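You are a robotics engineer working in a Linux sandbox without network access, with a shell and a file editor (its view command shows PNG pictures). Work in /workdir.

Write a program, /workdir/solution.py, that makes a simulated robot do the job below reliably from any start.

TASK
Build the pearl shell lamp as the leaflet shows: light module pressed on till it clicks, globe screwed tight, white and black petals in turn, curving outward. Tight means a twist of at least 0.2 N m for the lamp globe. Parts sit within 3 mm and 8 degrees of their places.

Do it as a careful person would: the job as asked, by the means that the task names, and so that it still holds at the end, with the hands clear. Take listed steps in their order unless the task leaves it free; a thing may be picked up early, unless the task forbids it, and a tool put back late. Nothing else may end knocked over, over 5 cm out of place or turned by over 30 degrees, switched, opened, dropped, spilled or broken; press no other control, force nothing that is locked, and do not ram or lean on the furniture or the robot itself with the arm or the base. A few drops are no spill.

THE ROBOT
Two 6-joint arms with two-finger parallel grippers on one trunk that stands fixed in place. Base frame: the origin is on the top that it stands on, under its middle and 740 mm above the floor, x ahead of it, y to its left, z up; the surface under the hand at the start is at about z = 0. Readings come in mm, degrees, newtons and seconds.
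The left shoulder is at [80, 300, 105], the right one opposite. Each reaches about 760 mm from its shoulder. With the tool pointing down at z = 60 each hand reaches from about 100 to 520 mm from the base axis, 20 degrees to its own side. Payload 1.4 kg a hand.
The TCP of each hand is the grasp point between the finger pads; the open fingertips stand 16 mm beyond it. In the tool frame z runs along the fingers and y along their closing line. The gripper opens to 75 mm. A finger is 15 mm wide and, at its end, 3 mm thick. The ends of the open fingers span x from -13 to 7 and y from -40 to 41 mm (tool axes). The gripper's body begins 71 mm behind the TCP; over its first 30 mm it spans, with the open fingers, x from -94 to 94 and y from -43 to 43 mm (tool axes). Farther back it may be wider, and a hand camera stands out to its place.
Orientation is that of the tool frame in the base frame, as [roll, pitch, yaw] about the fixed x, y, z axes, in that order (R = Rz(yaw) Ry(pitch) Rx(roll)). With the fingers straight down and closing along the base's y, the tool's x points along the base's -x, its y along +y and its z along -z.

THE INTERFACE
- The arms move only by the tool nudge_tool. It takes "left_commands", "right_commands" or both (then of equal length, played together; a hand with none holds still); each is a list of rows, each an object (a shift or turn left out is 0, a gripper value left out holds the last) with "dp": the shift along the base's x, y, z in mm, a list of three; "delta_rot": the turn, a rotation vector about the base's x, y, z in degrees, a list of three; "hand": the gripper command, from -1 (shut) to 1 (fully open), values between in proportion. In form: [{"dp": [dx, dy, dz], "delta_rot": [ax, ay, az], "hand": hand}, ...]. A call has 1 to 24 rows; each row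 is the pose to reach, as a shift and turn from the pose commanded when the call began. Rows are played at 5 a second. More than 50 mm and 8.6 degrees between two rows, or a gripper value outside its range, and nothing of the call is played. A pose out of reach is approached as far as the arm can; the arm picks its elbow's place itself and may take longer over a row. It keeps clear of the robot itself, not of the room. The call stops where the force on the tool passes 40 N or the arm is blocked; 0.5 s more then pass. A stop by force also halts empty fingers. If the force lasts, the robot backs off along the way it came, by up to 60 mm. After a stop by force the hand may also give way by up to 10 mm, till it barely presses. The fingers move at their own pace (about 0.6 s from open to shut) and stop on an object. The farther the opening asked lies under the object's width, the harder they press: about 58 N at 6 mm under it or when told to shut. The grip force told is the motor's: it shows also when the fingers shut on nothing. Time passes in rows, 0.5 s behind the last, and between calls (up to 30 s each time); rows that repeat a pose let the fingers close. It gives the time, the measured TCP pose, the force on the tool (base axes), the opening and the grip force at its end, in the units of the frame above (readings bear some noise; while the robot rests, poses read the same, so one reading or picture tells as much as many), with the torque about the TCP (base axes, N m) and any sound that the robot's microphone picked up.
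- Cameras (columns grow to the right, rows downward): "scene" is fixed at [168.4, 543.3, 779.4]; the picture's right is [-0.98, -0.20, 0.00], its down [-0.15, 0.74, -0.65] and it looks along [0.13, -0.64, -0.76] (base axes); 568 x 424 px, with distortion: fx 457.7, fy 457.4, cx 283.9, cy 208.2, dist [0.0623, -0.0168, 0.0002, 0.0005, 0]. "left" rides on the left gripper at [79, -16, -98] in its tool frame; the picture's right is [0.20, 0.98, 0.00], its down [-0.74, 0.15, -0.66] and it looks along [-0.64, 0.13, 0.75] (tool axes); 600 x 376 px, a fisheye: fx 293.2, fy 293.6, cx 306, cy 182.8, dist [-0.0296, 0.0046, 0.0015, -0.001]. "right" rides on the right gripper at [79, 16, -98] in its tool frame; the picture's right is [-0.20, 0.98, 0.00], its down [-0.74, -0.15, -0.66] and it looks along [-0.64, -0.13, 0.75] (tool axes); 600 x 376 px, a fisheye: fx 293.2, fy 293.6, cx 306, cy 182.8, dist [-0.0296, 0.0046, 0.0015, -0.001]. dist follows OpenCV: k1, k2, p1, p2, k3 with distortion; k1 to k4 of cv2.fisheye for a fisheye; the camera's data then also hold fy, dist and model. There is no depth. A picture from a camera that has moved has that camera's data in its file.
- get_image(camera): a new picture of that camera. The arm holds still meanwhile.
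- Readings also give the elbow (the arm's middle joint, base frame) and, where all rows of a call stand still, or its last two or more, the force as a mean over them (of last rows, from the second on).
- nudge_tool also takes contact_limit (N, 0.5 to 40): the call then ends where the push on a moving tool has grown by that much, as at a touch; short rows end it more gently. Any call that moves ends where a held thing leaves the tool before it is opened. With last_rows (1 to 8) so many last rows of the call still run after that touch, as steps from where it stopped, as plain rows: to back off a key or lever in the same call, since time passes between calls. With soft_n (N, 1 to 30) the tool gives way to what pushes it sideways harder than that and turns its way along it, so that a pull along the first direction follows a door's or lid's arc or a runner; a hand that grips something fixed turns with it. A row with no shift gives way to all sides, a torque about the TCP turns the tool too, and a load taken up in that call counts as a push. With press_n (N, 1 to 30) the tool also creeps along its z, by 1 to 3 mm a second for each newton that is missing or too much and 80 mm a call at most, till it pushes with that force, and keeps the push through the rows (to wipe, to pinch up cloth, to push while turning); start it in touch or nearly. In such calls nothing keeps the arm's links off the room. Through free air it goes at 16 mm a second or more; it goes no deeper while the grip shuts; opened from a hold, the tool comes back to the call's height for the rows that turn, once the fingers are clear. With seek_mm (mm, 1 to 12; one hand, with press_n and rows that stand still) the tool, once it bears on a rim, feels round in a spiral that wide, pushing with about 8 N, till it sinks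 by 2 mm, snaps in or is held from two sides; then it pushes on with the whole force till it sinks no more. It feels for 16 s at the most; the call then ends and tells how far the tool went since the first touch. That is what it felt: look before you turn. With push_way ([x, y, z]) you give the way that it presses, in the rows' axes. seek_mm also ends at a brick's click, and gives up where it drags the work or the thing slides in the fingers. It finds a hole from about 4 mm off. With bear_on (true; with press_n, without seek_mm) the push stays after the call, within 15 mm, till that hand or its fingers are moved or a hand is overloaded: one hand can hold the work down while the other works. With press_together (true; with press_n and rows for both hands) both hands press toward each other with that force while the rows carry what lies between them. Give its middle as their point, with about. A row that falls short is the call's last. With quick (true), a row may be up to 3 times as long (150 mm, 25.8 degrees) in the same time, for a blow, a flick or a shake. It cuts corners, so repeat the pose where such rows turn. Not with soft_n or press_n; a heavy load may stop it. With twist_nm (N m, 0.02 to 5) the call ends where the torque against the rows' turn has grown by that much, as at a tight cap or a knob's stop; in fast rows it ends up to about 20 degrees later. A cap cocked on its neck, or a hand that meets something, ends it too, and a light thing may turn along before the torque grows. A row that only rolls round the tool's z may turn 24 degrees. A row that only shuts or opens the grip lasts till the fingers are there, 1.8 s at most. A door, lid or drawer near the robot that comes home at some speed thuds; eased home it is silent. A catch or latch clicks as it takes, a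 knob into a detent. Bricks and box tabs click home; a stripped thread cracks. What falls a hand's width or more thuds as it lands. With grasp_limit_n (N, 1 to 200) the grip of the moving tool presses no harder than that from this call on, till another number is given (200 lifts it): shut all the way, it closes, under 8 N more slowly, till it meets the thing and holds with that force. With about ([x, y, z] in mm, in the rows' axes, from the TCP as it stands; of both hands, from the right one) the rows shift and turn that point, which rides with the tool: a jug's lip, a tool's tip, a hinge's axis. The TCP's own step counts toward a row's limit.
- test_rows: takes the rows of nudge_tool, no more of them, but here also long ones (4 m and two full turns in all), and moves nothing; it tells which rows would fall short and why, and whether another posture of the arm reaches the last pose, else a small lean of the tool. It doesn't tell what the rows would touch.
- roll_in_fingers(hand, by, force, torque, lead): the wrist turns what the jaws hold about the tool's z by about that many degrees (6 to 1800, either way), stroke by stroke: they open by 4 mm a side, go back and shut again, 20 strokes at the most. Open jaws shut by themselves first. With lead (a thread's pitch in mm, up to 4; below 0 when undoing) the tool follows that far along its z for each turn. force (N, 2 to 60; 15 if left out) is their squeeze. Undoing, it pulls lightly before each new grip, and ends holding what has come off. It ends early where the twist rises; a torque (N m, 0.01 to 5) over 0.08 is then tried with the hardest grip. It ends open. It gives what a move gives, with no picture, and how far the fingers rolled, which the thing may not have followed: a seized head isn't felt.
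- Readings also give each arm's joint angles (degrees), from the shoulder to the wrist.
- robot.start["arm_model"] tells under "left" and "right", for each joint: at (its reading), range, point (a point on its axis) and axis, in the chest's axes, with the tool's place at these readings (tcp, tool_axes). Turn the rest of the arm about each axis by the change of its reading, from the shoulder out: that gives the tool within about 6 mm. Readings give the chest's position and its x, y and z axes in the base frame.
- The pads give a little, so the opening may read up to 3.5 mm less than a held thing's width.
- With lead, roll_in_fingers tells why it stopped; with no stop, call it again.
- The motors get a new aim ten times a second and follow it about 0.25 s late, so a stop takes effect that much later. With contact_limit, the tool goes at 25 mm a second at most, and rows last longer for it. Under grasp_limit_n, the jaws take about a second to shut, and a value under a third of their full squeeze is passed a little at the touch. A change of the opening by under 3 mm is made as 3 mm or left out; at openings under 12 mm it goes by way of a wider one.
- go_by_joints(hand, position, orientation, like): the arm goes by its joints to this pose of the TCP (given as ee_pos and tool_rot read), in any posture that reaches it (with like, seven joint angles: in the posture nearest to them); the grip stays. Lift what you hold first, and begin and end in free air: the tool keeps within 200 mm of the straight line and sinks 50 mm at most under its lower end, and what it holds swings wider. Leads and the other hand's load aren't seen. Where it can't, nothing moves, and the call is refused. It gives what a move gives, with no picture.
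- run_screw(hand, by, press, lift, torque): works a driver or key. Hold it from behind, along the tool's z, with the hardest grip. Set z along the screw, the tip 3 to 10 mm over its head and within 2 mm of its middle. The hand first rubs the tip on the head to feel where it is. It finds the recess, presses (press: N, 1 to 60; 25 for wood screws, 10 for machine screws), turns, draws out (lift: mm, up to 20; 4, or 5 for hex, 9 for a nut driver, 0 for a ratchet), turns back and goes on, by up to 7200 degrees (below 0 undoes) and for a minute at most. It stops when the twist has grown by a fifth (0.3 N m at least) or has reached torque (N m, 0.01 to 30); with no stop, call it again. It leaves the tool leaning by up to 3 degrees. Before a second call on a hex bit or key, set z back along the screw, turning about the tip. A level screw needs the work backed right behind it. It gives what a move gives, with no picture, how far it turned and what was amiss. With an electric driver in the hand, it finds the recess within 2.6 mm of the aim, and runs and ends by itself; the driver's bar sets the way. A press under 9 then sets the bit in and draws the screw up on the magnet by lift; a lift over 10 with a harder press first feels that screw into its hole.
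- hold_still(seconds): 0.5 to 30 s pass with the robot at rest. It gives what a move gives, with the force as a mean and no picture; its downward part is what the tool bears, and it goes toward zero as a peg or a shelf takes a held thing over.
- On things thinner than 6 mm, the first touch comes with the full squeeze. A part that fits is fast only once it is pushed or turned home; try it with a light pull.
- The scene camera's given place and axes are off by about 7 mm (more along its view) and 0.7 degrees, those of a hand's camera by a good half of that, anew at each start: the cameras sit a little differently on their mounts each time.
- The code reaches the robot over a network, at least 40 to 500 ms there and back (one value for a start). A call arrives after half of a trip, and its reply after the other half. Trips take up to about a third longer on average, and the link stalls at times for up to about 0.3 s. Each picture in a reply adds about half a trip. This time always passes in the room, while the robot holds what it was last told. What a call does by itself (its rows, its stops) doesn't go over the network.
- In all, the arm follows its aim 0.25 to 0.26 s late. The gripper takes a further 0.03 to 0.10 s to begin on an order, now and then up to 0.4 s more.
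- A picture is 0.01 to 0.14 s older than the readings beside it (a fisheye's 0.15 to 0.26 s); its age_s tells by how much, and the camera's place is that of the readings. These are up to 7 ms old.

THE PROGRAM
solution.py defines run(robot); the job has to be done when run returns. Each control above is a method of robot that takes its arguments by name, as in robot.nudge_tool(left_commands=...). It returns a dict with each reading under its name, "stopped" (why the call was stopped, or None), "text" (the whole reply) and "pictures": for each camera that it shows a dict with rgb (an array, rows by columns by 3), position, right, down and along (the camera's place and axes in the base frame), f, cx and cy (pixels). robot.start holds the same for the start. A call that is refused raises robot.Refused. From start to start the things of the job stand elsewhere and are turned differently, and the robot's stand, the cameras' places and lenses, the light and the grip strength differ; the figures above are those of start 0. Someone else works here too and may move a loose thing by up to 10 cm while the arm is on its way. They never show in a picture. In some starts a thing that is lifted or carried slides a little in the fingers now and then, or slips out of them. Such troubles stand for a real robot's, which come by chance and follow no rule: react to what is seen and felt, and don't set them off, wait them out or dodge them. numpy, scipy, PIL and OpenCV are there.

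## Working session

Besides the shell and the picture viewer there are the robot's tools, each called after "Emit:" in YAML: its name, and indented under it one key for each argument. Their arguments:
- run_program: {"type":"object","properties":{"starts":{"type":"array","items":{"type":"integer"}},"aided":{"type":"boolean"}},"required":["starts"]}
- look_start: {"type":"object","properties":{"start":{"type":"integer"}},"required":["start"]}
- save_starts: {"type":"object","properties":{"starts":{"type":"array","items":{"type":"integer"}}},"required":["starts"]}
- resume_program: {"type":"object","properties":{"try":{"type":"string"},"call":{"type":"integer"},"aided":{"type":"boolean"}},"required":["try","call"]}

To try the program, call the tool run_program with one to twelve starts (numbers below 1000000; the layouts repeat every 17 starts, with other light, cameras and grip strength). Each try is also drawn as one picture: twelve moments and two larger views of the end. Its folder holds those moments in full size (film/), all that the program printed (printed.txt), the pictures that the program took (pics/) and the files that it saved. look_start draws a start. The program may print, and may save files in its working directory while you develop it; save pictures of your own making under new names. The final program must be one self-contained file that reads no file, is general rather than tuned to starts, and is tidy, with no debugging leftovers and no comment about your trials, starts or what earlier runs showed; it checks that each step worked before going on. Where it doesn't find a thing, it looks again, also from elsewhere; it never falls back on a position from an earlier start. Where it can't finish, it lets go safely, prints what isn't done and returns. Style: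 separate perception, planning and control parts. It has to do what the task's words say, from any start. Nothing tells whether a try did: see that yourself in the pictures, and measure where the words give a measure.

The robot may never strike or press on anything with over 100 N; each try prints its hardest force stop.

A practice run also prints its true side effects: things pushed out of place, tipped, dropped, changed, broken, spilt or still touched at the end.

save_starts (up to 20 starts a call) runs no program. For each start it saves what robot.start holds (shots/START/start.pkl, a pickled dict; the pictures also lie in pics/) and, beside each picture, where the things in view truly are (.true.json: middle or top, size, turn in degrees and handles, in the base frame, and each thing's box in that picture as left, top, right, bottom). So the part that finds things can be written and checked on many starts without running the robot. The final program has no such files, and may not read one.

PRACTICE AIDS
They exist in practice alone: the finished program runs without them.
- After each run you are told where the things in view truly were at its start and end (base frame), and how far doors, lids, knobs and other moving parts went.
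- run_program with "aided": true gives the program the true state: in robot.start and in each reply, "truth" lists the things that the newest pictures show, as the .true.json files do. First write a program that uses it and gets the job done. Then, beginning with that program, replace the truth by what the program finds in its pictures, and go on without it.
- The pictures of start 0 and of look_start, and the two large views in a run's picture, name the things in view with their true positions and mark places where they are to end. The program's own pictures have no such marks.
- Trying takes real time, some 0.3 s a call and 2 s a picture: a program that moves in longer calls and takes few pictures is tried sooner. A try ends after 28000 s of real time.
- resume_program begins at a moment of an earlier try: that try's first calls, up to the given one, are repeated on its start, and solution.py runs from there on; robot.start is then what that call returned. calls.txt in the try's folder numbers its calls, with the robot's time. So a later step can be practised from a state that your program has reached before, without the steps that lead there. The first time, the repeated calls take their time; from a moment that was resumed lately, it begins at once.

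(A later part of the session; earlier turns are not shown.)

```bash
cd /workdir; cat src/40_control.py
```

```text
# ======================================================================================
# CONTROL: moving a hand, and the skills built on that
# ======================================================================================

ROWS_PER_CALL, ROW_SHIFT, ROW_TURN = 24, 40.0, 7.4
FRICTION = np.array([0.04, 0.14, 0.03, 0.38, 0.38, 0.38])  # how far each joint trails its aim
STIFFNESS = np.array([350.0, 350, 350, 18, 14, 12])  # of the joints, in N m per radian
HARDEST_GRIP = 200
CAUGHT = 5.0  # the depth at which a round part can no longer miss its seat
PROBE = 11.0  # how far outside its slot a petal first touches the base
TWIST = 0.3  # in N m beyond the twist of the free thread


class Trouble(Exception):
    """A step has not gone as planned."""


class Stopped(Trouble):
    """A move has ended early."""


class Hand:
    """One arm with its gripper and its camera. Tool poses are true ones; joint angles are readings."""

    def __init__(self, robot, arm, heard):
        self.robot, self.arm, self.side = robot, arm, arm.side
        self.read(robot.start)
        self.aim, self.bias, self.opening, self.heard = self.joints, np.zeros(6), OPEN, heard

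    def read(self, reply):
        self.joints = inverse_kinematics(self.arm.sign, read_pose(reply, self.side))
        self.gap = reply[self.side + "_finger_gap"]
        self.twist = reply[self.side + "_moment"][2]

    @property
    def tool(self):
        return self.arm.tool(self.joints)

    def poses(self, joints):
        return link_poses(self.arm.sign, joints)[-1]

    def play(self, rows, **options):
        """Runs through rows of joint angles, with more rows between those that lie far apart."""
        if not np.isfinite(rows).all():
            raise Trouble(f"the {self.side} arm is too short for a move")
        filled = []
        for start, end in zip([self.aim, *rows], rows):
            poses = self.poses(np.linspace(start, end, 9))
            steps = difference(poses[1:], poses[:-1])
            count = 8 * max(norm(steps[:, :3], axis=1).max() / ROW_SHIFT, norm(steps[:, 3:], axis=1).max() / ROW_TURN)
            filled += list(np.linspace(start, end, int(count) + 2)[1:])
        for chunk in np.array_split(np.array(filled), -(-len(filled) // ROWS_PER_CALL)):
            commands = [{"dp": step[:3].tolist(), "delta_rot": step[3:].tolist(), "hand": 2 * self.opening / OPEN - 1}
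                        for step in difference(self.poses(chunk), self.poses(self.aim))]
            reply = self.robot.nudge_tool(**{self.side + "_commands": commands}, **options)
            self.read(reply)
            self.heard += re.findall("snap|pop|thud|crack", str(reply.get("heard")))
            if reply["stopped"] or "out of reach" in reply["text"]:
                self.aim = self.joints
                raise Stopped(f"the {self.side} arm stopped: {reply['stopped'] or 'out of reach'}")
            self.aim = chunk[-1]

    def deflection(self, joints, point, force):
        """How far the joints have to be aimed beyond their places to push on a point of the tool with a force."""
        tools = self.arm.tool(joints + np.r_[np.zeros((1, 6)), 0.01 * np.eye(6)])
        points = apply(tools, [apply(inv(tools[0]), point)])[:, 0]
        return np.degrees((points[1:] - points[0]) / 1000 / np.radians(0.01) @ force / STIFFNESS)

    def glide(self, tool, pace=15.0, hold=3, push=None):
        """Goes straight to a tool pose; push is a point and the force to put on it there."""
        goal = self.arm.joints_for(tool)
        if not joint_margin(goal) > -1:
            raise Trouble(f"the {self.side} arm can't reach its goal")
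        start, end = self.poses([self.joints, goal])
        step = difference(end, start)
        count = int(max(norm(step[:3]) / pace, norm(step[3:]) / min(pace, 6))) + 1
        shares = np.minimum(np.arange(1, count + hold + 1) / count, 1)
        rows = inverse_kinematics(self.arm.sign, stepped(start, shares[:, None] * step))
        lead = FRICTION * np.clip((goal - self.joints) / 0.1, -1, 1)
        self.play(rows + lead + self.bias + (self.deflection(goal, *push) if push else 0))

    def settle(self, tool, tries=3):
        """Comes to rest in free air at a pose, and learns how far the arm sags there."""
        for _ in range(tries):
            self.glide(tool)
            if norm(difference(tool, self.tool) * [1, 1, 0.6, 1.5, 1.5, 1]) < 1.3:
                break
            self.bias = self.bias + 0.4 * (self.arm.joints_for(tool) - self.joints)

    def open(self, gap):
        self.opening = float(min(gap, OPEN))
        self.play([self.aim] * 3)

    def shut(self, force):
        """Shuts the fingers and waits till they rest."""
        self.opening = 0.0
        for rows in (5, 2, 2, 2):
            before = self.gap
            self.play([self.aim] * rows, grasp_limit_n=force)
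            if abs(self.gap - before) < 0.3:
                break

    def fingers_in(self, view):
        return [(finger, inv(view.pose) @ self.tool) for finger in finger_shapes(self.gap)]

    def picture(self):
        return View(self.arm, self.robot.get_image(camera=self.side)["pictures"][self.side], self.gap)

    def look(self):
        view = self.picture()
        view.mask_fingers()
        view.even_light()
        return view


def insert(hand, load, mouth, entry):
    """Sets a held part into its seat; mouth is its pose as it begins to enter. Tells how deep it went."""
    grasp = inv(load.pose)

    def place():
        return (inv(mouth) @ hand.tool @ load.pose)[:3, 3]

    def go(goal, force, share=1.0, pace=2.0):
        pose = entry.pose(mouth, goal, share)
        hand.glide(pose @ grasp, pace, push=(pose[:3, 3], mouth[:3, :3] @ force))

    hand.settle(entry.pose(mouth, entry.landing + 7 * UP) @ grasp)
    go(entry.landing, np.zeros(3))
    way, pull = entry.way, 0.0
    for step in range(10):
        before = place()
        if before[2] < -CAUGHT or way * before[0] > 7 or pull > 3 and before[2] < 2 - CAUGHT:
            break
        go(before + [1.5 * way * (step > 0), 0, -1.5], np.array([way * pull, 0, -1.5]))
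        if step > 0 and way * (place() - before)[0] < 1:
            pull = min(pull + 1.2, 4.8)
    go(place() - 3 * UP, -UP, 0)
    stalls = 0
    while place()[2] > 0.7 - entry.depth and stalls < 1 + (place()[2] < -CAUGHT):
        before = place()
        go(before * [1, 1, 0] + max(before[2] - 5, -entry.depth - 1) * UP, -(1 + 2 * stalls) * UP, 0)
        stalls += place()[2] > before[2] - 1
    return -place()[2]


class Watch:
    """One hand's camera following the petal that the other holds. Places are in the frame of the slot's mouth."""

    def __init__(self, world, watcher, holder, mouth):
        self.world, self.watcher, self.holder, self.mouth = world, watcher, holder, mouth
        load = world.loads[holder.side]
        self.held = replace(load, doubt=load.doubt + covariance([4, 4, 4, 1.5, 1.5, 1.5], inv(load.pose)))
        self.camera = None

    def aim(self, view, lamp):
        """Notes where the camera is, by the lamp's pose in its picture."""
        self.camera = self.world.base.pose @ inv(lamp) @ view.pose

    def look(self, pressed=False, view=None):
        """The place of the petal's foot. A pressing arm bends unseen by its readings, so that look isn't kept."""
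        held, holder, world = self.held, self.holder, self.world
        if pressed:
            held = replace(held, doubt=held.doubt + covariance([0.8, 0.8, 1.8, 0.5, 0.5, 0.3], np.eye(4)))
        else:
            held.doubt = held.doubt + covariance([0.5, 0.5, 0.5, 0.3, 0.3, 0.3], shift(z=30))
        others = [(thing.shape, thing.pose) for thing in [world.base] + world.fitted]
        others += [(finger, holder.tool) for finger in finger_shapes(holder.gap)]
        others = [(shape, inv(self.camera) @ pose) for shape, pose in others]
        if not (held.fills(holder.gap) and held.follow(view or self.watcher.look(), inv(holder.tool) @ self.camera, others)):
            raise Trouble(f"the {held.kind} can't be seen over its slot")
        return (inv(self.mouth) @ holder.tool @ held.pose)[:3, 3]

    def raise_by(self, height):
        """Moves the estimate along the line of sight, by as much as lifts it so high."""
        pose = self.holder.tool @ self.held.pose
        ray = self.camera[:3, 3] - pose[:3, 3]
        self.held.pose = inv(self.holder.tool) @ shift(*ray * height / ray[2]) @ pose


def plant(hand, watch, entry):
    """Feels a held petal into its slot, with a look after each move. Tells how deep it went.

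    The tab's lowest corner first touches the base's top, which shows how far off it is seen. It is then set down
    till it sinks into the slot, hops along that to its end, and is pushed home upright.
    """
    mirror = np.array([entry.way, 1, 1])
    top = -apply(entry.pose(np.eye(4), np.zeros(3)), oblong(-7.5, 7.5, -2, 2, 0))[:, 2].min()

    def tool(place, share):
        return entry.pose(watch.mouth, mirror * place, share) @ inv(watch.held.pose)

    def hover(place):
        for _ in range(2):
            hand.settle(tool(place, 1), tries=1)
            if norm(mirror * watch.look() - place) < 2.5:
                break

    def push(place, share):
        hand.glide(tool(place, share), 2.5)
        return mirror * watch.look(pressed=True)

    x, y, _ = mirror * entry.landing
    hover([x, PROBE, top + 4])
    for low in (top - 5, top - 9, top - 13):
        place = push([x, PROBE, low], 1)
        if place[2] > low + 2.5:
            break
    hand.glide(shift(z=6) @ hand.tool, 4, hold=0)
    watch.raise_by(np.clip(0.8 * (top - place[2]), -4, 4))
    aims = y + np.linspace(-3, 3, 31)
    chances = np.exp(-((aims - y) / 2.1) ** 2)
    for _ in range(5):
        aim = aims[chances.argmax()]
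        hover([x, aim + 0.5, top + 4])
        place = push([x, aim, top - 5], 1)
        if place[2] < top - 1.6:
            break
        chances *= np.prod([1 - 0.7 * np.exp(-((aims - tried) / 0.7) ** 2) for tried in (aim, place[1])], 0)
    else:
        return 0.0
    sideways = np.array([0.35, 0.87, 0])
    place = push(place + [1, -0.5, -4], sideways)
    for lift in (-1, -0.2, 0.6, 1.3):
        if place[2] < -2.8 or place[2] > 1.2 and place[0] > 0:
            break
        hand.glide(tool(place + [4.5, 0, lift], sideways), 6, hold=1)
        place = push(place + [4.5, 0, -4], sideways)
    for _ in range(6):
        before, place = place, push(np.maximum(place - 7 * UP, -entry.depth - 3), 0)
        if place[2] > min(before[2] - 0.7, -1.5) or place[2] < 2.5 - entry.depth:
            break
    return -place[2]


def press(hand, tool):
    """Presses down with the fingertips, harder and harder, till something clicks."""
    tip, earlier = apply(tool, -FINGERTIP[:3, 3]), len(hand.heard)
    hand.settle(shift(z=6) @ tool)
    hand.glide(tool, pace=2)
    for force in range(8, 50, 5):
        hand.glide(shift(z=-0.4 * force) @ tool, push=(tip, -force * UP))
        if "snap" in hand.heard[earlier:]:
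            break
    hand.glide(shift(z=10) @ tool, pace=8)


def turn_stroke(hand, stroke, force, split=1):
    """Grips at the first of these tool poses, turns through them, lets go and comes back.

    Gives the share of the stroke that was turned, and whether the twist rose; split slows it by so many times.
    """
    rows = hand.arm.joints_for(shift(z=np.linspace(0, -len(stroke) / 10, len(stroke))) @ stroke) + hand.bias
    hand.glide(stroke[0])
    hand.shut(force)
    held = abs(hand.gap - ROUND_PARTS["globe"][0]) < 5
    try:
        if held:
            hand.play(np.concatenate([np.linspace(a, b, split + 1)[1:] for a, b in zip(rows, rows[1:])]), twist_nm=TWIST)
        resisted = held and -hand.twist > TWIST + 0.1
    except Stopped:
        resisted = True
    reached = norm(rows - hand.joints, axis=1).argmin()
    hand.open(OPEN)
    hand.play(rows[reached::-1])
    if not held:
        raise Trouble("the globe is not between the fingers")
    return reached / (len(rows) - 1), resisted
```

```bash
cd /workdir; cat src/50_job.py
```

```text
# ======================================================================================
# THE JOB
# ======================================================================================

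SURVEY = np.array([  # joint angles from which a hand's camera sees its half of the table
    [-50, -13, 102, 61, 87, 25], [-53, -25, 97, 78, 86, 23], [-45, -45, 116, 80, 82, 17], [0, -45, 116, 80, 82, 17],
    [0, -24, 96, 78, 90, 0], [0, -4, 93, 60, 90, 0], [33, -14, 84, 81, 84, 94], [29, -31, 111, 81, 85, 45],
    [45, -44, 115, 79, 90, 0], [50, -38, 102, 73, 72, 71]], float)
GRIPS = {"battery": 25, "module": 25, "globe": 25, "white petal": 20, "black petal": 20}  # in N
TRIES = 24  # steps that one part may take


class Job:
    """Builds the lamp stage by stage; after each step it plans anew from what the hands hold and the cameras see."""

    def __init__(self, robot):
        self.world = World(robot.start)
        self.heard = []
        self.hands = {side: Hand(robot, arm, self.heard) for side, arm in self.world.arms.items()}
        self.whites = self.slot = self.lost_at = self.rested = None
        self.turned, self.tight = 0.0, False

    @property
    def clicked(self):
        """Whether the module has snapped in and not come off since."""
        return [sound for sound in self.heard if sound in ("snap", "pop")][-1:] == ["snap"]

    # ---- moving about ----

    def posture(self, side):
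        hand, load = self.hands[side], self.world.loads[side]
        if load is None:
            return Posture(hand.joints, hand.opening)
        return Posture(hand.joints, load.width, placed(load.pose, part_balls(load.kind)))

    def room(self, side):
        return Room(self.world, side, self.world.things, self.posture(other_side(side)))

    def travel(self, side, joints):
        hand, posture = self.hands[side], self.posture(side)
        if not joint_margin(joints) > 0:
            raise Trouble(f"the {side} arm can't reach its goal")
        way = self.room(side).path(hand.joints, joints, posture.gap, posture.load)
        if way is None:
            self.world.mishaps[side] = np.r_[self.world.mishaps[side], [joints]]
            raise Trouble(f"no free way for the {side} arm")
        hand.bias = np.zeros(6)
        for corner in way:
            try:
                hand.play([corner])
            except Stopped as stop:
                if "left the tool" not in str(stop):
                    ahead = hand.joints + 8 * unit(corner - hand.joints)
                    self.world.barred[side] = np.r_[self.world.barred[side], [ahead]]
                raise

    def park(self, side):
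        if abs(self.hands[side].joints - PARKED).max() > 4:
            self.travel(side, PARKED)

    def reach(self, side, tool):
        """Brings a hand to rest at a pose."""
        hand = self.hands[side]
        self.travel(side, hand.arm.joints_for(tool))
        hand.settle(tool, tries=1)
        return hand

    def look_from(self, side, joints):
        hand = self.hands[side]
        self.park(other_side(side))
        self.travel(side, joints)
        hand.play([hand.aim] * 2)
        return hand.look()

    def looks_at(self, point, count=3):
        """Pictures of a place from all round, taken one by one as they are asked for."""
        for side in sorted(SIDES, key=lambda side: -SIDES[side] * point[1]):
            for joints in viewpoints(Room(self.world, side, self.world.things), point, self.posture(side), count):
                yield self.look_from(side, joints)

    def looks_over_table(self):
        for side, joints in itertools.product(SIDES, SURVEY):
            posture = self.posture(side)
            if Room(self.world, side, self.world.things).clearance(joints[None], posture.gap, posture.load) > 15:
                yield self.look_from(side, joints)

    # ---- finding things ----

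    def survey(self):
        world, views = self.world, []
        for side, hand in self.hands.items():
            own = []
            for joints in SURVEY:
                hand.play([joints] * 3)
                own.append(hand.picture())
            hand.play([PARKED])
            learn_table_colour(own)
            world.find_mount(own[::3])
            views += own
        for view in views:
            view.mask_fingers()
            view.even_light()
        world.find_base(views)
        if not world.all("base"):
            raise Trouble("the lamp's base is nowhere to be seen")
        world.calibrate()
        world.locate(world.base, views, 5)
        world.calibrate()
        world.find(world.missing(), views, (1.5, 0.5))
        for slack in (5, 3):
            for thing in world.things:
                world.locate(thing, views, slack)
            world.calibrate()
        world.find(world.missing(), views)

    def search(self, kind, near=None):
        """Looks for a missing thing around a place, and then all over the table."""
        views, known = [], len(self.world.all(kind))
        for view in itertools.chain([] if near is None else self.looks_at(near * [1, 1, 0]), self.looks_over_table()):
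            views.append(view)
            if len(views) > 1:
                self.world.find([kind], views[-3:])
            if len(self.world.all(kind)) > known:
                return
        raise Trouble(f"the {kind} is nowhere to be seen")

    def face_lamp(self, side, tool):
        """Brings a hand to a pose by the lamp; gives the lamp's pose as the hand's camera finds it on the way."""
        world, load = self.world, self.world.loads[side]
        self.park(other_side(side))
        hand = self.reach(side, vantage(self.room(side), tool, self.posture(side), load))
        view = hand.look()
        if load is not None:
            self.check_load(side, view)
        before, lamp = world.base.pose, world.sight_lamp(view)
        if lamp is None:
            looks = itertools.chain([view], self.looks_at(world.base.middle), self.looks_over_table())
            found = any(world.find_lamp(look) for look in looks)
            raise Trouble("the lamp had to be looked for" if found else "the lamp is nowhere to be seen")
        world.move_lamp(lamp)
        if norm(difference(lamp, before)) > 12:
            raise Trouble("the lamp has moved")
        if norm(difference(tool, hand.tool)) > 8:
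            hand.glide(lamp @ inv(before) @ tool)
        return lamp

    def check_load(self, side, view=None):
        """Makes sure that a hand still holds its part, and how."""
        hand, load = self.hands[side], self.world.loads[side]
        if not load.fills(hand.gap):
            raise Trouble(f"the {side} hand has lost the {load.kind}")
        return load.width < 10 or load.refine(view or hand.look(), hand.arm.mount)

    def check_fitted(self, thing, view):
        """Makes sure that a part sits in its seat; otherwise it counts as a loose one again."""
        for look in itertools.chain([view], self.looks_at(thing.middle, 2)):
            offset = self.world.sight_fitted(look, thing)
            if offset is not None:
                return
        self.world.things.remove(thing)
        self.lost_at = thing.middle
        raise Trouble(f"the {thing.kind} is not in its seat")

    # ---- the steps ----

    def take(self, hand, kind, grasp, pose):
        """Closes a hand on a part that lies at this pose, from where the hand waits before it."""
        tool = pose @ grasp.tool
        low = apply(tool, hand_balls(hand.side, round(grasp.opening))[:, :3])[:, 2].min() < 4.5
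        hand.glide(shift(z=-1.0 * low) @ tool, pace=5)
        slip = unscrew(inv(hand.tool) @ tool) * [1, 0, 1, 0, 1, 0]
        hand.shut(HARDEST_GRIP if grasp.width < 10 else GRIPS[kind])
        load = Load(kind, grasp.width, screw(slip) @ inv(grasp.tool if grasp.squared is None else grasp.squared))
        if not load.fills(hand.gap):
            hand.open(grasp.opening)
            hand.glide(tool @ shift(z=-APPROACH))
            raise Trouble(f"the {hand.side} hand has missed the {kind}")
        load.width, load.doubt = hand.gap, load.slack(2.0 if is_petal(kind) else 0.8)
        return load

    def pick(self, thing, step):
        world, grasp, hand = self.world, step.grasp, self.hands[step.side]
        self.park(other_side(step.side))
        hand.opening = float(grasp.opening)
        self.reach(step.side, step.tool @ shift(z=-APPROACH))
        spin = inv(thing.pose) @ step.pose
        for slack in (4, 1.5):
            if slack < 4:
                hand.settle(thing.pose @ spin @ grasp.tool @ shift(z=-28), tries=2)
            view = hand.look()
            sighting = world.sight(view, thing, thing.doubt(slack, slack, 1.5, 2.0 if is_petal(thing.kind) else 0.7))
            if not sighting.good:
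                world.things.remove(thing)
                hand.glide(step.tool @ shift(z=-APPROACH))
                return self.search(thing.kind, thing.middle)
            thing.pose = view.pose @ sighting.pose
            if norm(difference(thing.pose @ spin @ grasp.tool, step.tool)) > 8:
                return hand.glide(step.tool @ shift(z=-APPROACH))
        world.things.remove(thing)
        self.lost_at, self.rested = thing.middle, thing.pose
        world.loads[hand.side] = self.take(hand, thing.kind, grasp, thing.pose @ spin)
        hand.glide(shift(z=45) @ hand.tool, pace=10)
        return self.check_load(hand.side)

    def hand_over(self, side, step):
        world, load, taker = self.world, self.world.loads[side], self.hands[step.side]
        self.park(step.side)
        giver = self.reach(side, step.pose @ inv(load.pose))
        self.check_load(side)
        pose = giver.tool @ load.pose
        taker.opening = float(step.grasp.opening)
        self.reach(step.side, pose @ step.grasp.tool @ shift(z=-APPROACH))
        view = taker.look()
        sighting = sight(view, SHAPES[load.kind], inv(view.pose) @ pose, Thing(load.kind, pose).doubt(3, 1.5, 3, 1.5),
                         giver.fingers_in(view))
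        if sighting.good:
            pose = view.pose @ sighting.pose
        taker.settle(pose @ step.grasp.tool @ shift(z=-30), tries=2)
        taken = self.take(taker, load.kind, step.grasp, pose)
        world.loads = {side: None, step.side: taken}
        giver.open(load.width + 16)
        giver.glide(giver.tool @ shift(z=-APPROACH))
        taker.play([taker.aim])
        view = giver.look()
        taken.refine(view, inv(taker.tool) @ view.pose, taker.fingers_in(view), (2.0, 0.7))
        self.check_load(step.side)
        self.park(side)

    def lay(self, step):
        load = self.world.loads[step.side]
        self.park(other_side(step.side))
        hand = self.reach(step.side, shift(z=45) @ step.tool)
        self.check_load(step.side)
        tool = step.pose @ inv(load.pose)
        hand.glide(shift(z=12) @ tool)
        hand.glide(tool, pace=4)
        self.let_go(hand, Thing(load.kind, step.pose), tool)

    def let_go(self, hand, thing, tool):
        hand.open(self.world.loads[hand.side].width + 20)
        self.world.loads[hand.side] = None
        self.world.things.append(thing)
        hand.glide(tool @ shift(z=-50), pace=10)

    def fit(self, step):
        world, load, hand = self.world, self.world.loads[step.side], self.hands[step.side]
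        entry, seat = entry_for(load.kind, step.grasp), inv(world.base.pose) @ step.pose
        hover = entry.pose(step.pose, entry.landing + (entry.depth + HOVER) * UP)
        lamp = self.face_lamp(step.side, hover @ inv(load.pose))
        mouth = lamp @ seat @ shift(z=entry.depth)
        try:
            depth = insert(hand, load, mouth, entry)
        except Stopped:
            depth = 0
        if depth < 0.7 * entry.depth or load.kind == "globe" and not self.clicked:
            hand.glide(shift(z=HOVER + max(mouth[2, 3] - (hand.tool @ load.pose)[2, 3], 0)) @ hand.tool, pace=5)
            raise Trouble(f"the {load.kind} has not gone in well")
        if load.kind == "globe":
            seat, self.turned = shift(z=GLOBE_LOOSE), 0.0
        tool, thing = hand.tool, Thing(load.kind, world.base.pose @ seat, seat=seat)
        hand.glide(tool)
        self.let_go(hand, thing, tool)
        self.check_fitted(thing, hand.look())

    def watch_from(self, side, joints):
        """Takes a hand to a post by the lamp; gives its picture and the lamp's pose in that."""
        world, hand = self.world, self.hands[side]
        self.travel(side, joints)
        hand.play([hand.aim] * 3)
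        view = hand.look()
        lamp = world.sight_lamp(view)
        if lamp is None:
            looks = itertools.chain([view], self.looks_at(world.base.middle), self.looks_over_table())
            found = any(world.find_lamp(look) for look in looks)
            raise Trouble("the lamp had to be looked for" if found else "the lamp is nowhere to be seen")
        if norm(difference(lamp, world.base.pose)) > 14:
            world.move_lamp(lamp)
            raise Trouble("the lamp has moved")
        return view, lamp

    def fit_petal(self, step):
        """One hand plants the petal while the other hand's camera watches its foot, from two posts in turn."""
        world, load, hand = self.world, self.world.loads[step.side], self.hands[step.side]
        watcher, entry = self.hands[other_side(step.side)], entry_for(load.kind, step.grasp)
        mouth = step.pose @ shift(z=entry.depth)
        hover, low = entry.pose(mouth, entry.landing + STANDOFF * UP, 0.5), entry.pose(mouth, entry.landing + 10 * UP)
        posts = watch_pair(world, step, hover, low)
        if not posts:
            raise Trouble("no place to watch the slot from")
        watch, watcher.opening, depth = Watch(world, watcher, hand, mouth), 0.0, 0.0
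        self.park(step.side)
        watch.aim(*self.watch_from(watcher.side, posts[0]))
        self.reach(step.side, hover @ inv(load.pose))
        try:
            watch.look()
            hand.settle(low @ inv(watch.held.pose), tries=2)
            watch.look()
            view, lamp = self.watch_from(watcher.side, posts[1])
            watch.aim(view, lamp)
            watch.look(view=view)
            for _ in range(2):
                depth = plant(hand, watch, entry)
                if depth > entry.depth - 4:
                    break
                hand.glide(shift(z=7 + max(depth, 0)) @ hand.tool, pace=5)
            else:
                raise Trouble(f"the {load.kind} has not gone in well")
        except Trouble:
            load.swing_like(watch.held)
            hand.glide(shift(z=np.clip((hover - hand.tool @ watch.held.pose)[2, 3], 5, 40)) @ hand.tool, pace=6)
            raise
        tool, thing = hand.tool, Thing(load.kind, step.pose, seat=inv(world.base.pose) @ step.pose)
        hand.glide(shift(z=-1) @ tool)
        self.let_go(hand, thing, tool)
        self.check_fitted(thing, watcher.look())

    def press_module(self):
        if self.world.all("globe") and self.world.all("globe")[0].seat is not None:
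            raise Trouble("the module has come loose under the globe")
        found = press_step(self.world, [side for side, load in self.world.loads.items() if load is None])
        if found is None:
            return self.put_down()
        side, tool = found
        hand, on_lamp = self.hands[side], inv(self.world.base.pose) @ tool
        hand.opening = 0.0
        lamp = self.face_lamp(side, tool @ shift(z=-40))
        hand.shut(HARDEST_GRIP)
        press(hand, lamp @ on_lamp)
        return hand.glide(tool @ shift(z=-40))

    def screw_globe(self):
        """Turns the globe till it resists, and then once more, slowly and with a firmer grip."""
        found = screw_stroke(self.world)
        if found is None:
            raise Trouble("no hand can turn the globe")
        side, stroke = found
        hand, on_lamp = self.hands[side], inv(self.world.base.pose) @ stroke
        hand.opening = OPEN
        stroke = self.face_lamp(side, stroke[0] @ shift(z=-APPROACH)) @ on_lamp
        hand.settle(stroke[0] @ shift(z=-10))
        span = STROKE_STEP * (len(stroke) - 1)
        for _ in range(int(1250 / span) + 1):
            share, resisted = turn_stroke(hand, stroke, 16)
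            self.turned += share * span
            if resisted:
                break
        self.tight = turn_stroke(hand, stroke[:5], 25, split=4)[1] and self.turned > 600
        hand.glide(stroke[0] @ shift(z=-APPROACH))
        if self.tight:
            globe = self.world.all("globe")[0]
            globe.seat = shift(z=GLOBE_TIGHT)
            globe.pose = self.world.base.pose @ globe.seat
            self.world.sight_fitted(hand.look(), globe)

    # ---- choosing the next step ----

    def free_seats(self, kind):
        """The seats that are left for a kind of part, by their slots."""
        base = self.world.base.pose
        if not is_petal(kind):
            return {0: base @ shift(z=SEATS[kind][1])}
        self.whites = self.whites or white_slots(self.world)
        return {slot: slot_pose(base, slot) for slot in self.world.open_slots
                if (slot in self.whites) == (kind == "white petal")}

    def held_grasp(self, side):
        load = self.world.loads[side]
        return Grasp(inv(load.pose), min(load.width + 16, OPEN), load.width)

    def install(self, kind):
        """Takes one step toward fitting the parts of this kind."""
        world = self.world
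        for side, load in world.loads.items():
            if load is not None:
                return self.carry_on(side, load) if load.kind == kind else self.put_down()
        if kind in world.missing():
            return self.search(kind, self.lost_at)
        seats = self.free_seats(kind)
        pairs = petal_matches(world, kind, list(seats), world.things)[1] if is_petal(kind) else [(world.loose(kind)[0], 0)]
        for thing, self.slot in pairs:
            step = Planner(world, kind, [(seats[self.slot], 0)]).from_table(thing.pose)
            if step is not None:
                return self.pick(thing, step)
        raise Trouble(f"no way to take the {kind}")

    def carry_on(self, side, load):
        seats = [(seat, LAY_COST / 2 * (slot != self.slot)) for slot, seat in self.free_seats(load.kind).items()]
        step = Planner(self.world, load.kind, seats).from_hand(side, self.held_grasp(side), self.rested)
        if step is None:
            raise Trouble(f"no way on for the {load.kind}")
        if step.action == "pass":
            self.hand_over(side, step)
        elif step.action == "lay":
            self.lay(step)
        elif is_petal(load.kind):
            self.fit_petal(step)
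        else:
            self.fit(step)

    def put_down(self):
        """Lays whatever the hands hold on a free place of the table."""
        for side, load in self.world.loads.items():
            if load is not None:
                places = lay_places(Room(self.world, side, self.world.things), load.kind, self.held_grasp(side))
                step = next(places, None)
                if step is None:
                    raise Trouble(f"no place to lay the {load.kind}")
                self.lay(step)

    def recover(self):
        """Notes the postures in which a step has failed, and whether a part has been lost."""
        for side, hand in self.hands.items():
            self.world.mishaps[side] = np.r_[self.world.mishaps[side], [hand.joints]]
            load = self.world.loads[side]
            if load is not None:
                hand.play([hand.aim] * 2)
                if not load.fills(hand.gap):
                    self.lost_at = hand.tool[:3, 3]
                    self.world.loads[side] = None
                    hand.open(load.width + 20)

    def stages(self):
        """The leaflet's steps in order: their names, whether they are done, and what takes them a step further."""
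        def fitting(kind):
            for number in range(WANTED[kind]):
                name = f"fitting {kind} {number + 1}" if is_petal(kind) else f"fitting the {kind}"
                yield name, sum(thing.kind == kind for thing in self.world.fitted) > number, lambda: self.install(kind)

        yield "finding the base", bool(self.world.all("base")), self.survey
        yield from fitting("battery")
        yield from fitting("module")
        yield "pressing the module on", self.clicked, self.press_module
        yield from fitting("globe")
        yield "screwing the globe tight", self.tight, self.screw_globe
        yield from fitting("white petal")
        yield from fitting("black petal")

    def advance(self, action):
        try:
            action()
        except Trouble as trouble:
            print(f"Trying again: {trouble}.")
            with suppress(Trouble):
                self.recover()

    def run(self):
        tries = Counter()
        while True:
            left = [(name, action) for name, done, action in self.stages() if not done]
            if not left or tries[left[0][0]] == TRIES:
                break
            tries[left[0][0]] += 1
            self.advance(left[0][1])
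        self.advance(self.put_down)
        for side in SIDES:
            self.advance(partial(self.park, side))
        print("Not done: " + ", ".join(name for name, _ in left) if left else "The lamp is built.")


def run(robot):
    Job(robot).run()
```

```bash
cd /workdir; sed -n 128,222p src/35_routes.py; cat dev/sub.py; cat dev/o.sh
```

```text
def tools_for(poses, grasps):
    return (poses[:, None] @ np.array([grasp.tool for grasp in grasps])).reshape(-1, 4, 4)


def pick_steps(room, kind, pose, grasps=None, action="pick"):
    """The ways in which one hand can take a part that lies at this pose, or lay it there."""
    if grasps is None:
        grasps = edge_grasps() if is_petal(kind) else round_grasps(kind)
    poses = pose @ part_turns(kind)
    tools, openings = tools_for(poses, grasps), np.tile([grasp.opening for grasp in grasps], len(poses))
    costs = np.full(len(tools), np.inf)
    down = (tools[:, 2, 2] < -0.3) & (abs(tools[:, 2, 1]) < 0.6)
    costs[down] = room.costs([(station[down], openings[down]) for station in (
        tools, tools @ shift(z=-12), tools @ shift(z=-30), tools @ shift(z=-APPROACH), shift(z=45) @ tools)])
    return best_steps(action, room.side, grasps, poses, costs + 1.5 * (1 + tools[:, 2, 2]) + abs(tools[:, 2, 1]))


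def fit_steps(room, kind, seat, grasps=None):
    """The ways in which one hand can set a part into its seat and leave it there."""
    if grasps is None:
        grasps = pinch_grasps() if is_petal(kind) else round_grasps(kind)
    poses = seat @ part_turns(kind)
    tools = tools_for(poses, grasps)
    widths = np.tile([round(grasp.width) for grasp in grasps], len(poses))
    loose = np.minimum(widths + 20, OPEN)
    entries = [entry_for(kind, grasp) for grasp in grasps]
    entering = (poses[:, None] @ np.array([entry.pose(shift(z=entry.depth), entry.landing) @ grasp.tool
                                           for entry, grasp in zip(entries, grasps)])).reshape(-1, 4, 4)
    stations = [(shift(z=2) @ tools, loose), (entering, widths), (shift(z=HOVER + 10) @ entering, widths),
                (tools @ shift(z=-25), loose), (tools @ shift(z=-50), loose)]
    blind = ((entering @ room.arm.mount)[:, 2, 3] < 110) & (not is_petal(kind))
    end_on = np.tile([kind == "globe" and angle_between((grasp.tool @ room.arm.mount)[:3, 3] - 40 * UP, UP) < 22
                      for grasp in grasps], len(poses))
    costs = room.costs(stations, 1.0) + 3 * (1 + tools[:, 2, 2]) + 6 * blind + 3 * end_on
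    return best_steps("fit", room.side, grasps, poses, costs, seat)


def hands_apart(side, grasp, other_grasp):
    """The gap between two hands on one part, while the second comes and the first leaves."""
    gaps = []
    for back, other_back in ((0, 0), (0, 25), (0, APPROACH), (25, 0), (APPROACH, 0)):
        giver = placed(grasp.tool @ shift(z=-back), hand_balls(side, round(min(grasp.width + 16, OPEN))))
        taker = hand_balls(other_side(side), round(other_grasp.opening))
        gaps.append(gap_between(placed(other_grasp.tool @ shift(z=-other_back), taker), giver))
    return min(gaps)


class Planner:
    """Chooses the next step that brings a part nearer to one of its seats."""

    def __init__(self, world, kind, seats):
        self.world, self.kind, self.seats = world, kind, seats
        self.rooms = {side: Room(world, side, world.things) for side in SIDES}
        self.fits = {side: sorted((step for seat, extra in seats for step in self.priced(side, seat, extra)),
                                  key=lambda step: step.cost) for side in SIDES}

    def priced(self, side, seat, extra, grasps=None):
        steps = fit_steps(self.rooms[side], self.kind, seat, grasps)
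        for step in steps:
            step.cost += extra
        return steps

    def from_table(self, pose, rooms=None, may_lay=True):
        """The best way to pick up a part; its cost includes all that has to follow."""
        picks = [step for room in (rooms or self.rooms).values() for step in pick_steps(room, self.kind, pose)]
        ranked = []
        for pick in picks:
            direct = [fit.cost for fit in self.fits[pick.side] if fit.grasp is pick.grasp]
            passed = [fit.cost + 4 for fit in self.fits[other_side(pick.side)][:1]]
            ranked.append((pick.cost + min(direct + passed + [20]), len(ranked), pick))
        best = None
        for hope, _, pick in sorted(ranked)[:40 if may_lay else 3]:
            if best is not None and hope > best.cost - 0.7:
                break
            onward = self.from_hand(pick.side, pick.grasp, pick.pose if may_lay else None, quick=True)
            if onward is not None and (best is None or pick.cost + onward.cost < best.cost):
                best = Step("pick", pick.side, pick.grasp, pick.pose, pick.cost + onward.cost)
        return best

    def from_hand(self, side, grasp, lay_like=None, quick=False):
        """The best next step for a part in a hand; it may be laid down if a resting pose is given."""
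        steps = []
        if not is_petal(self.kind) or grasp.width < 10:
            steps += [step for seat, extra in self.seats for step in self.priced(side, seat, extra, [grasp])]
        if not any(step.cost < 8 for step in steps):
            steps += self.passes(side, grasp)
        if lay_like is not None and not any(step.cost < 20 for step in steps):
            steps += [Step("lay", side, grasp, None, 20)] if quick else self.lay_steps(side, grasp, lay_like)
        return min(steps, key=lambda step: step.cost, default=None)

    def passes(self, side, grasp):
        """The hand-over after which the other hand can fit the part best."""
        options = []
        for fit in self.fits[other_side(side)][:12]:
            for spin in turn("z", np.zeros(1) if is_petal(self.kind) else np.array([90.0, 270.0])):
def sub(f,a,b,n=1):
    import glob
    f=glob.glob(f'/workdir/src/{f}*')[0] if isinstance(f,int) else f
    s=open(f).read(); assert s.count(a)>=1,(f,a); assert n!=1 or s.count(a)==1,(f,a,s.count(a)); open(f,'w').write(s.replace(a,b))
def cut(f,a,b,new):
    """replace from start of a up to (not including) b"""
    import glob
    f=glob.glob(f'/workdir/src/{f}*')[0] if isinstance(f,int) else f
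    s=open(f).read(); assert s.count(a)==1,(f,a,s.count(a)); i=s.index(a); j=s.index(b,i+1) if b else len(s); open(f,'w').write(s[:i]+new+s[j:])
#!/bin/bash
# o.sh run [from-call] [n lines] [width]
grep -v "^   \[" /workdir/runs/$1*/out.txt | sed -E "s/\{'name': 'lamp globe', 'centre': (\[[^]]*\]).*'yaw': ([-0-9.]*).*/\1 \2/; s/ sd \[[^]]*\]//; s/; the commanded pose is now the measured one//; s/truth \[[^]]*\] //" | awk -v f=${2:-0} '/^\[[0-9]+ /{n=substr($1,2)+0} n>=f' | cut -c1-${4:-260} | awk '{k=substr($0,index($0,"]")+1); if(k!=p1 && k!=p2) print; p2=p1; p1=k}' | head -${3:-60}
```

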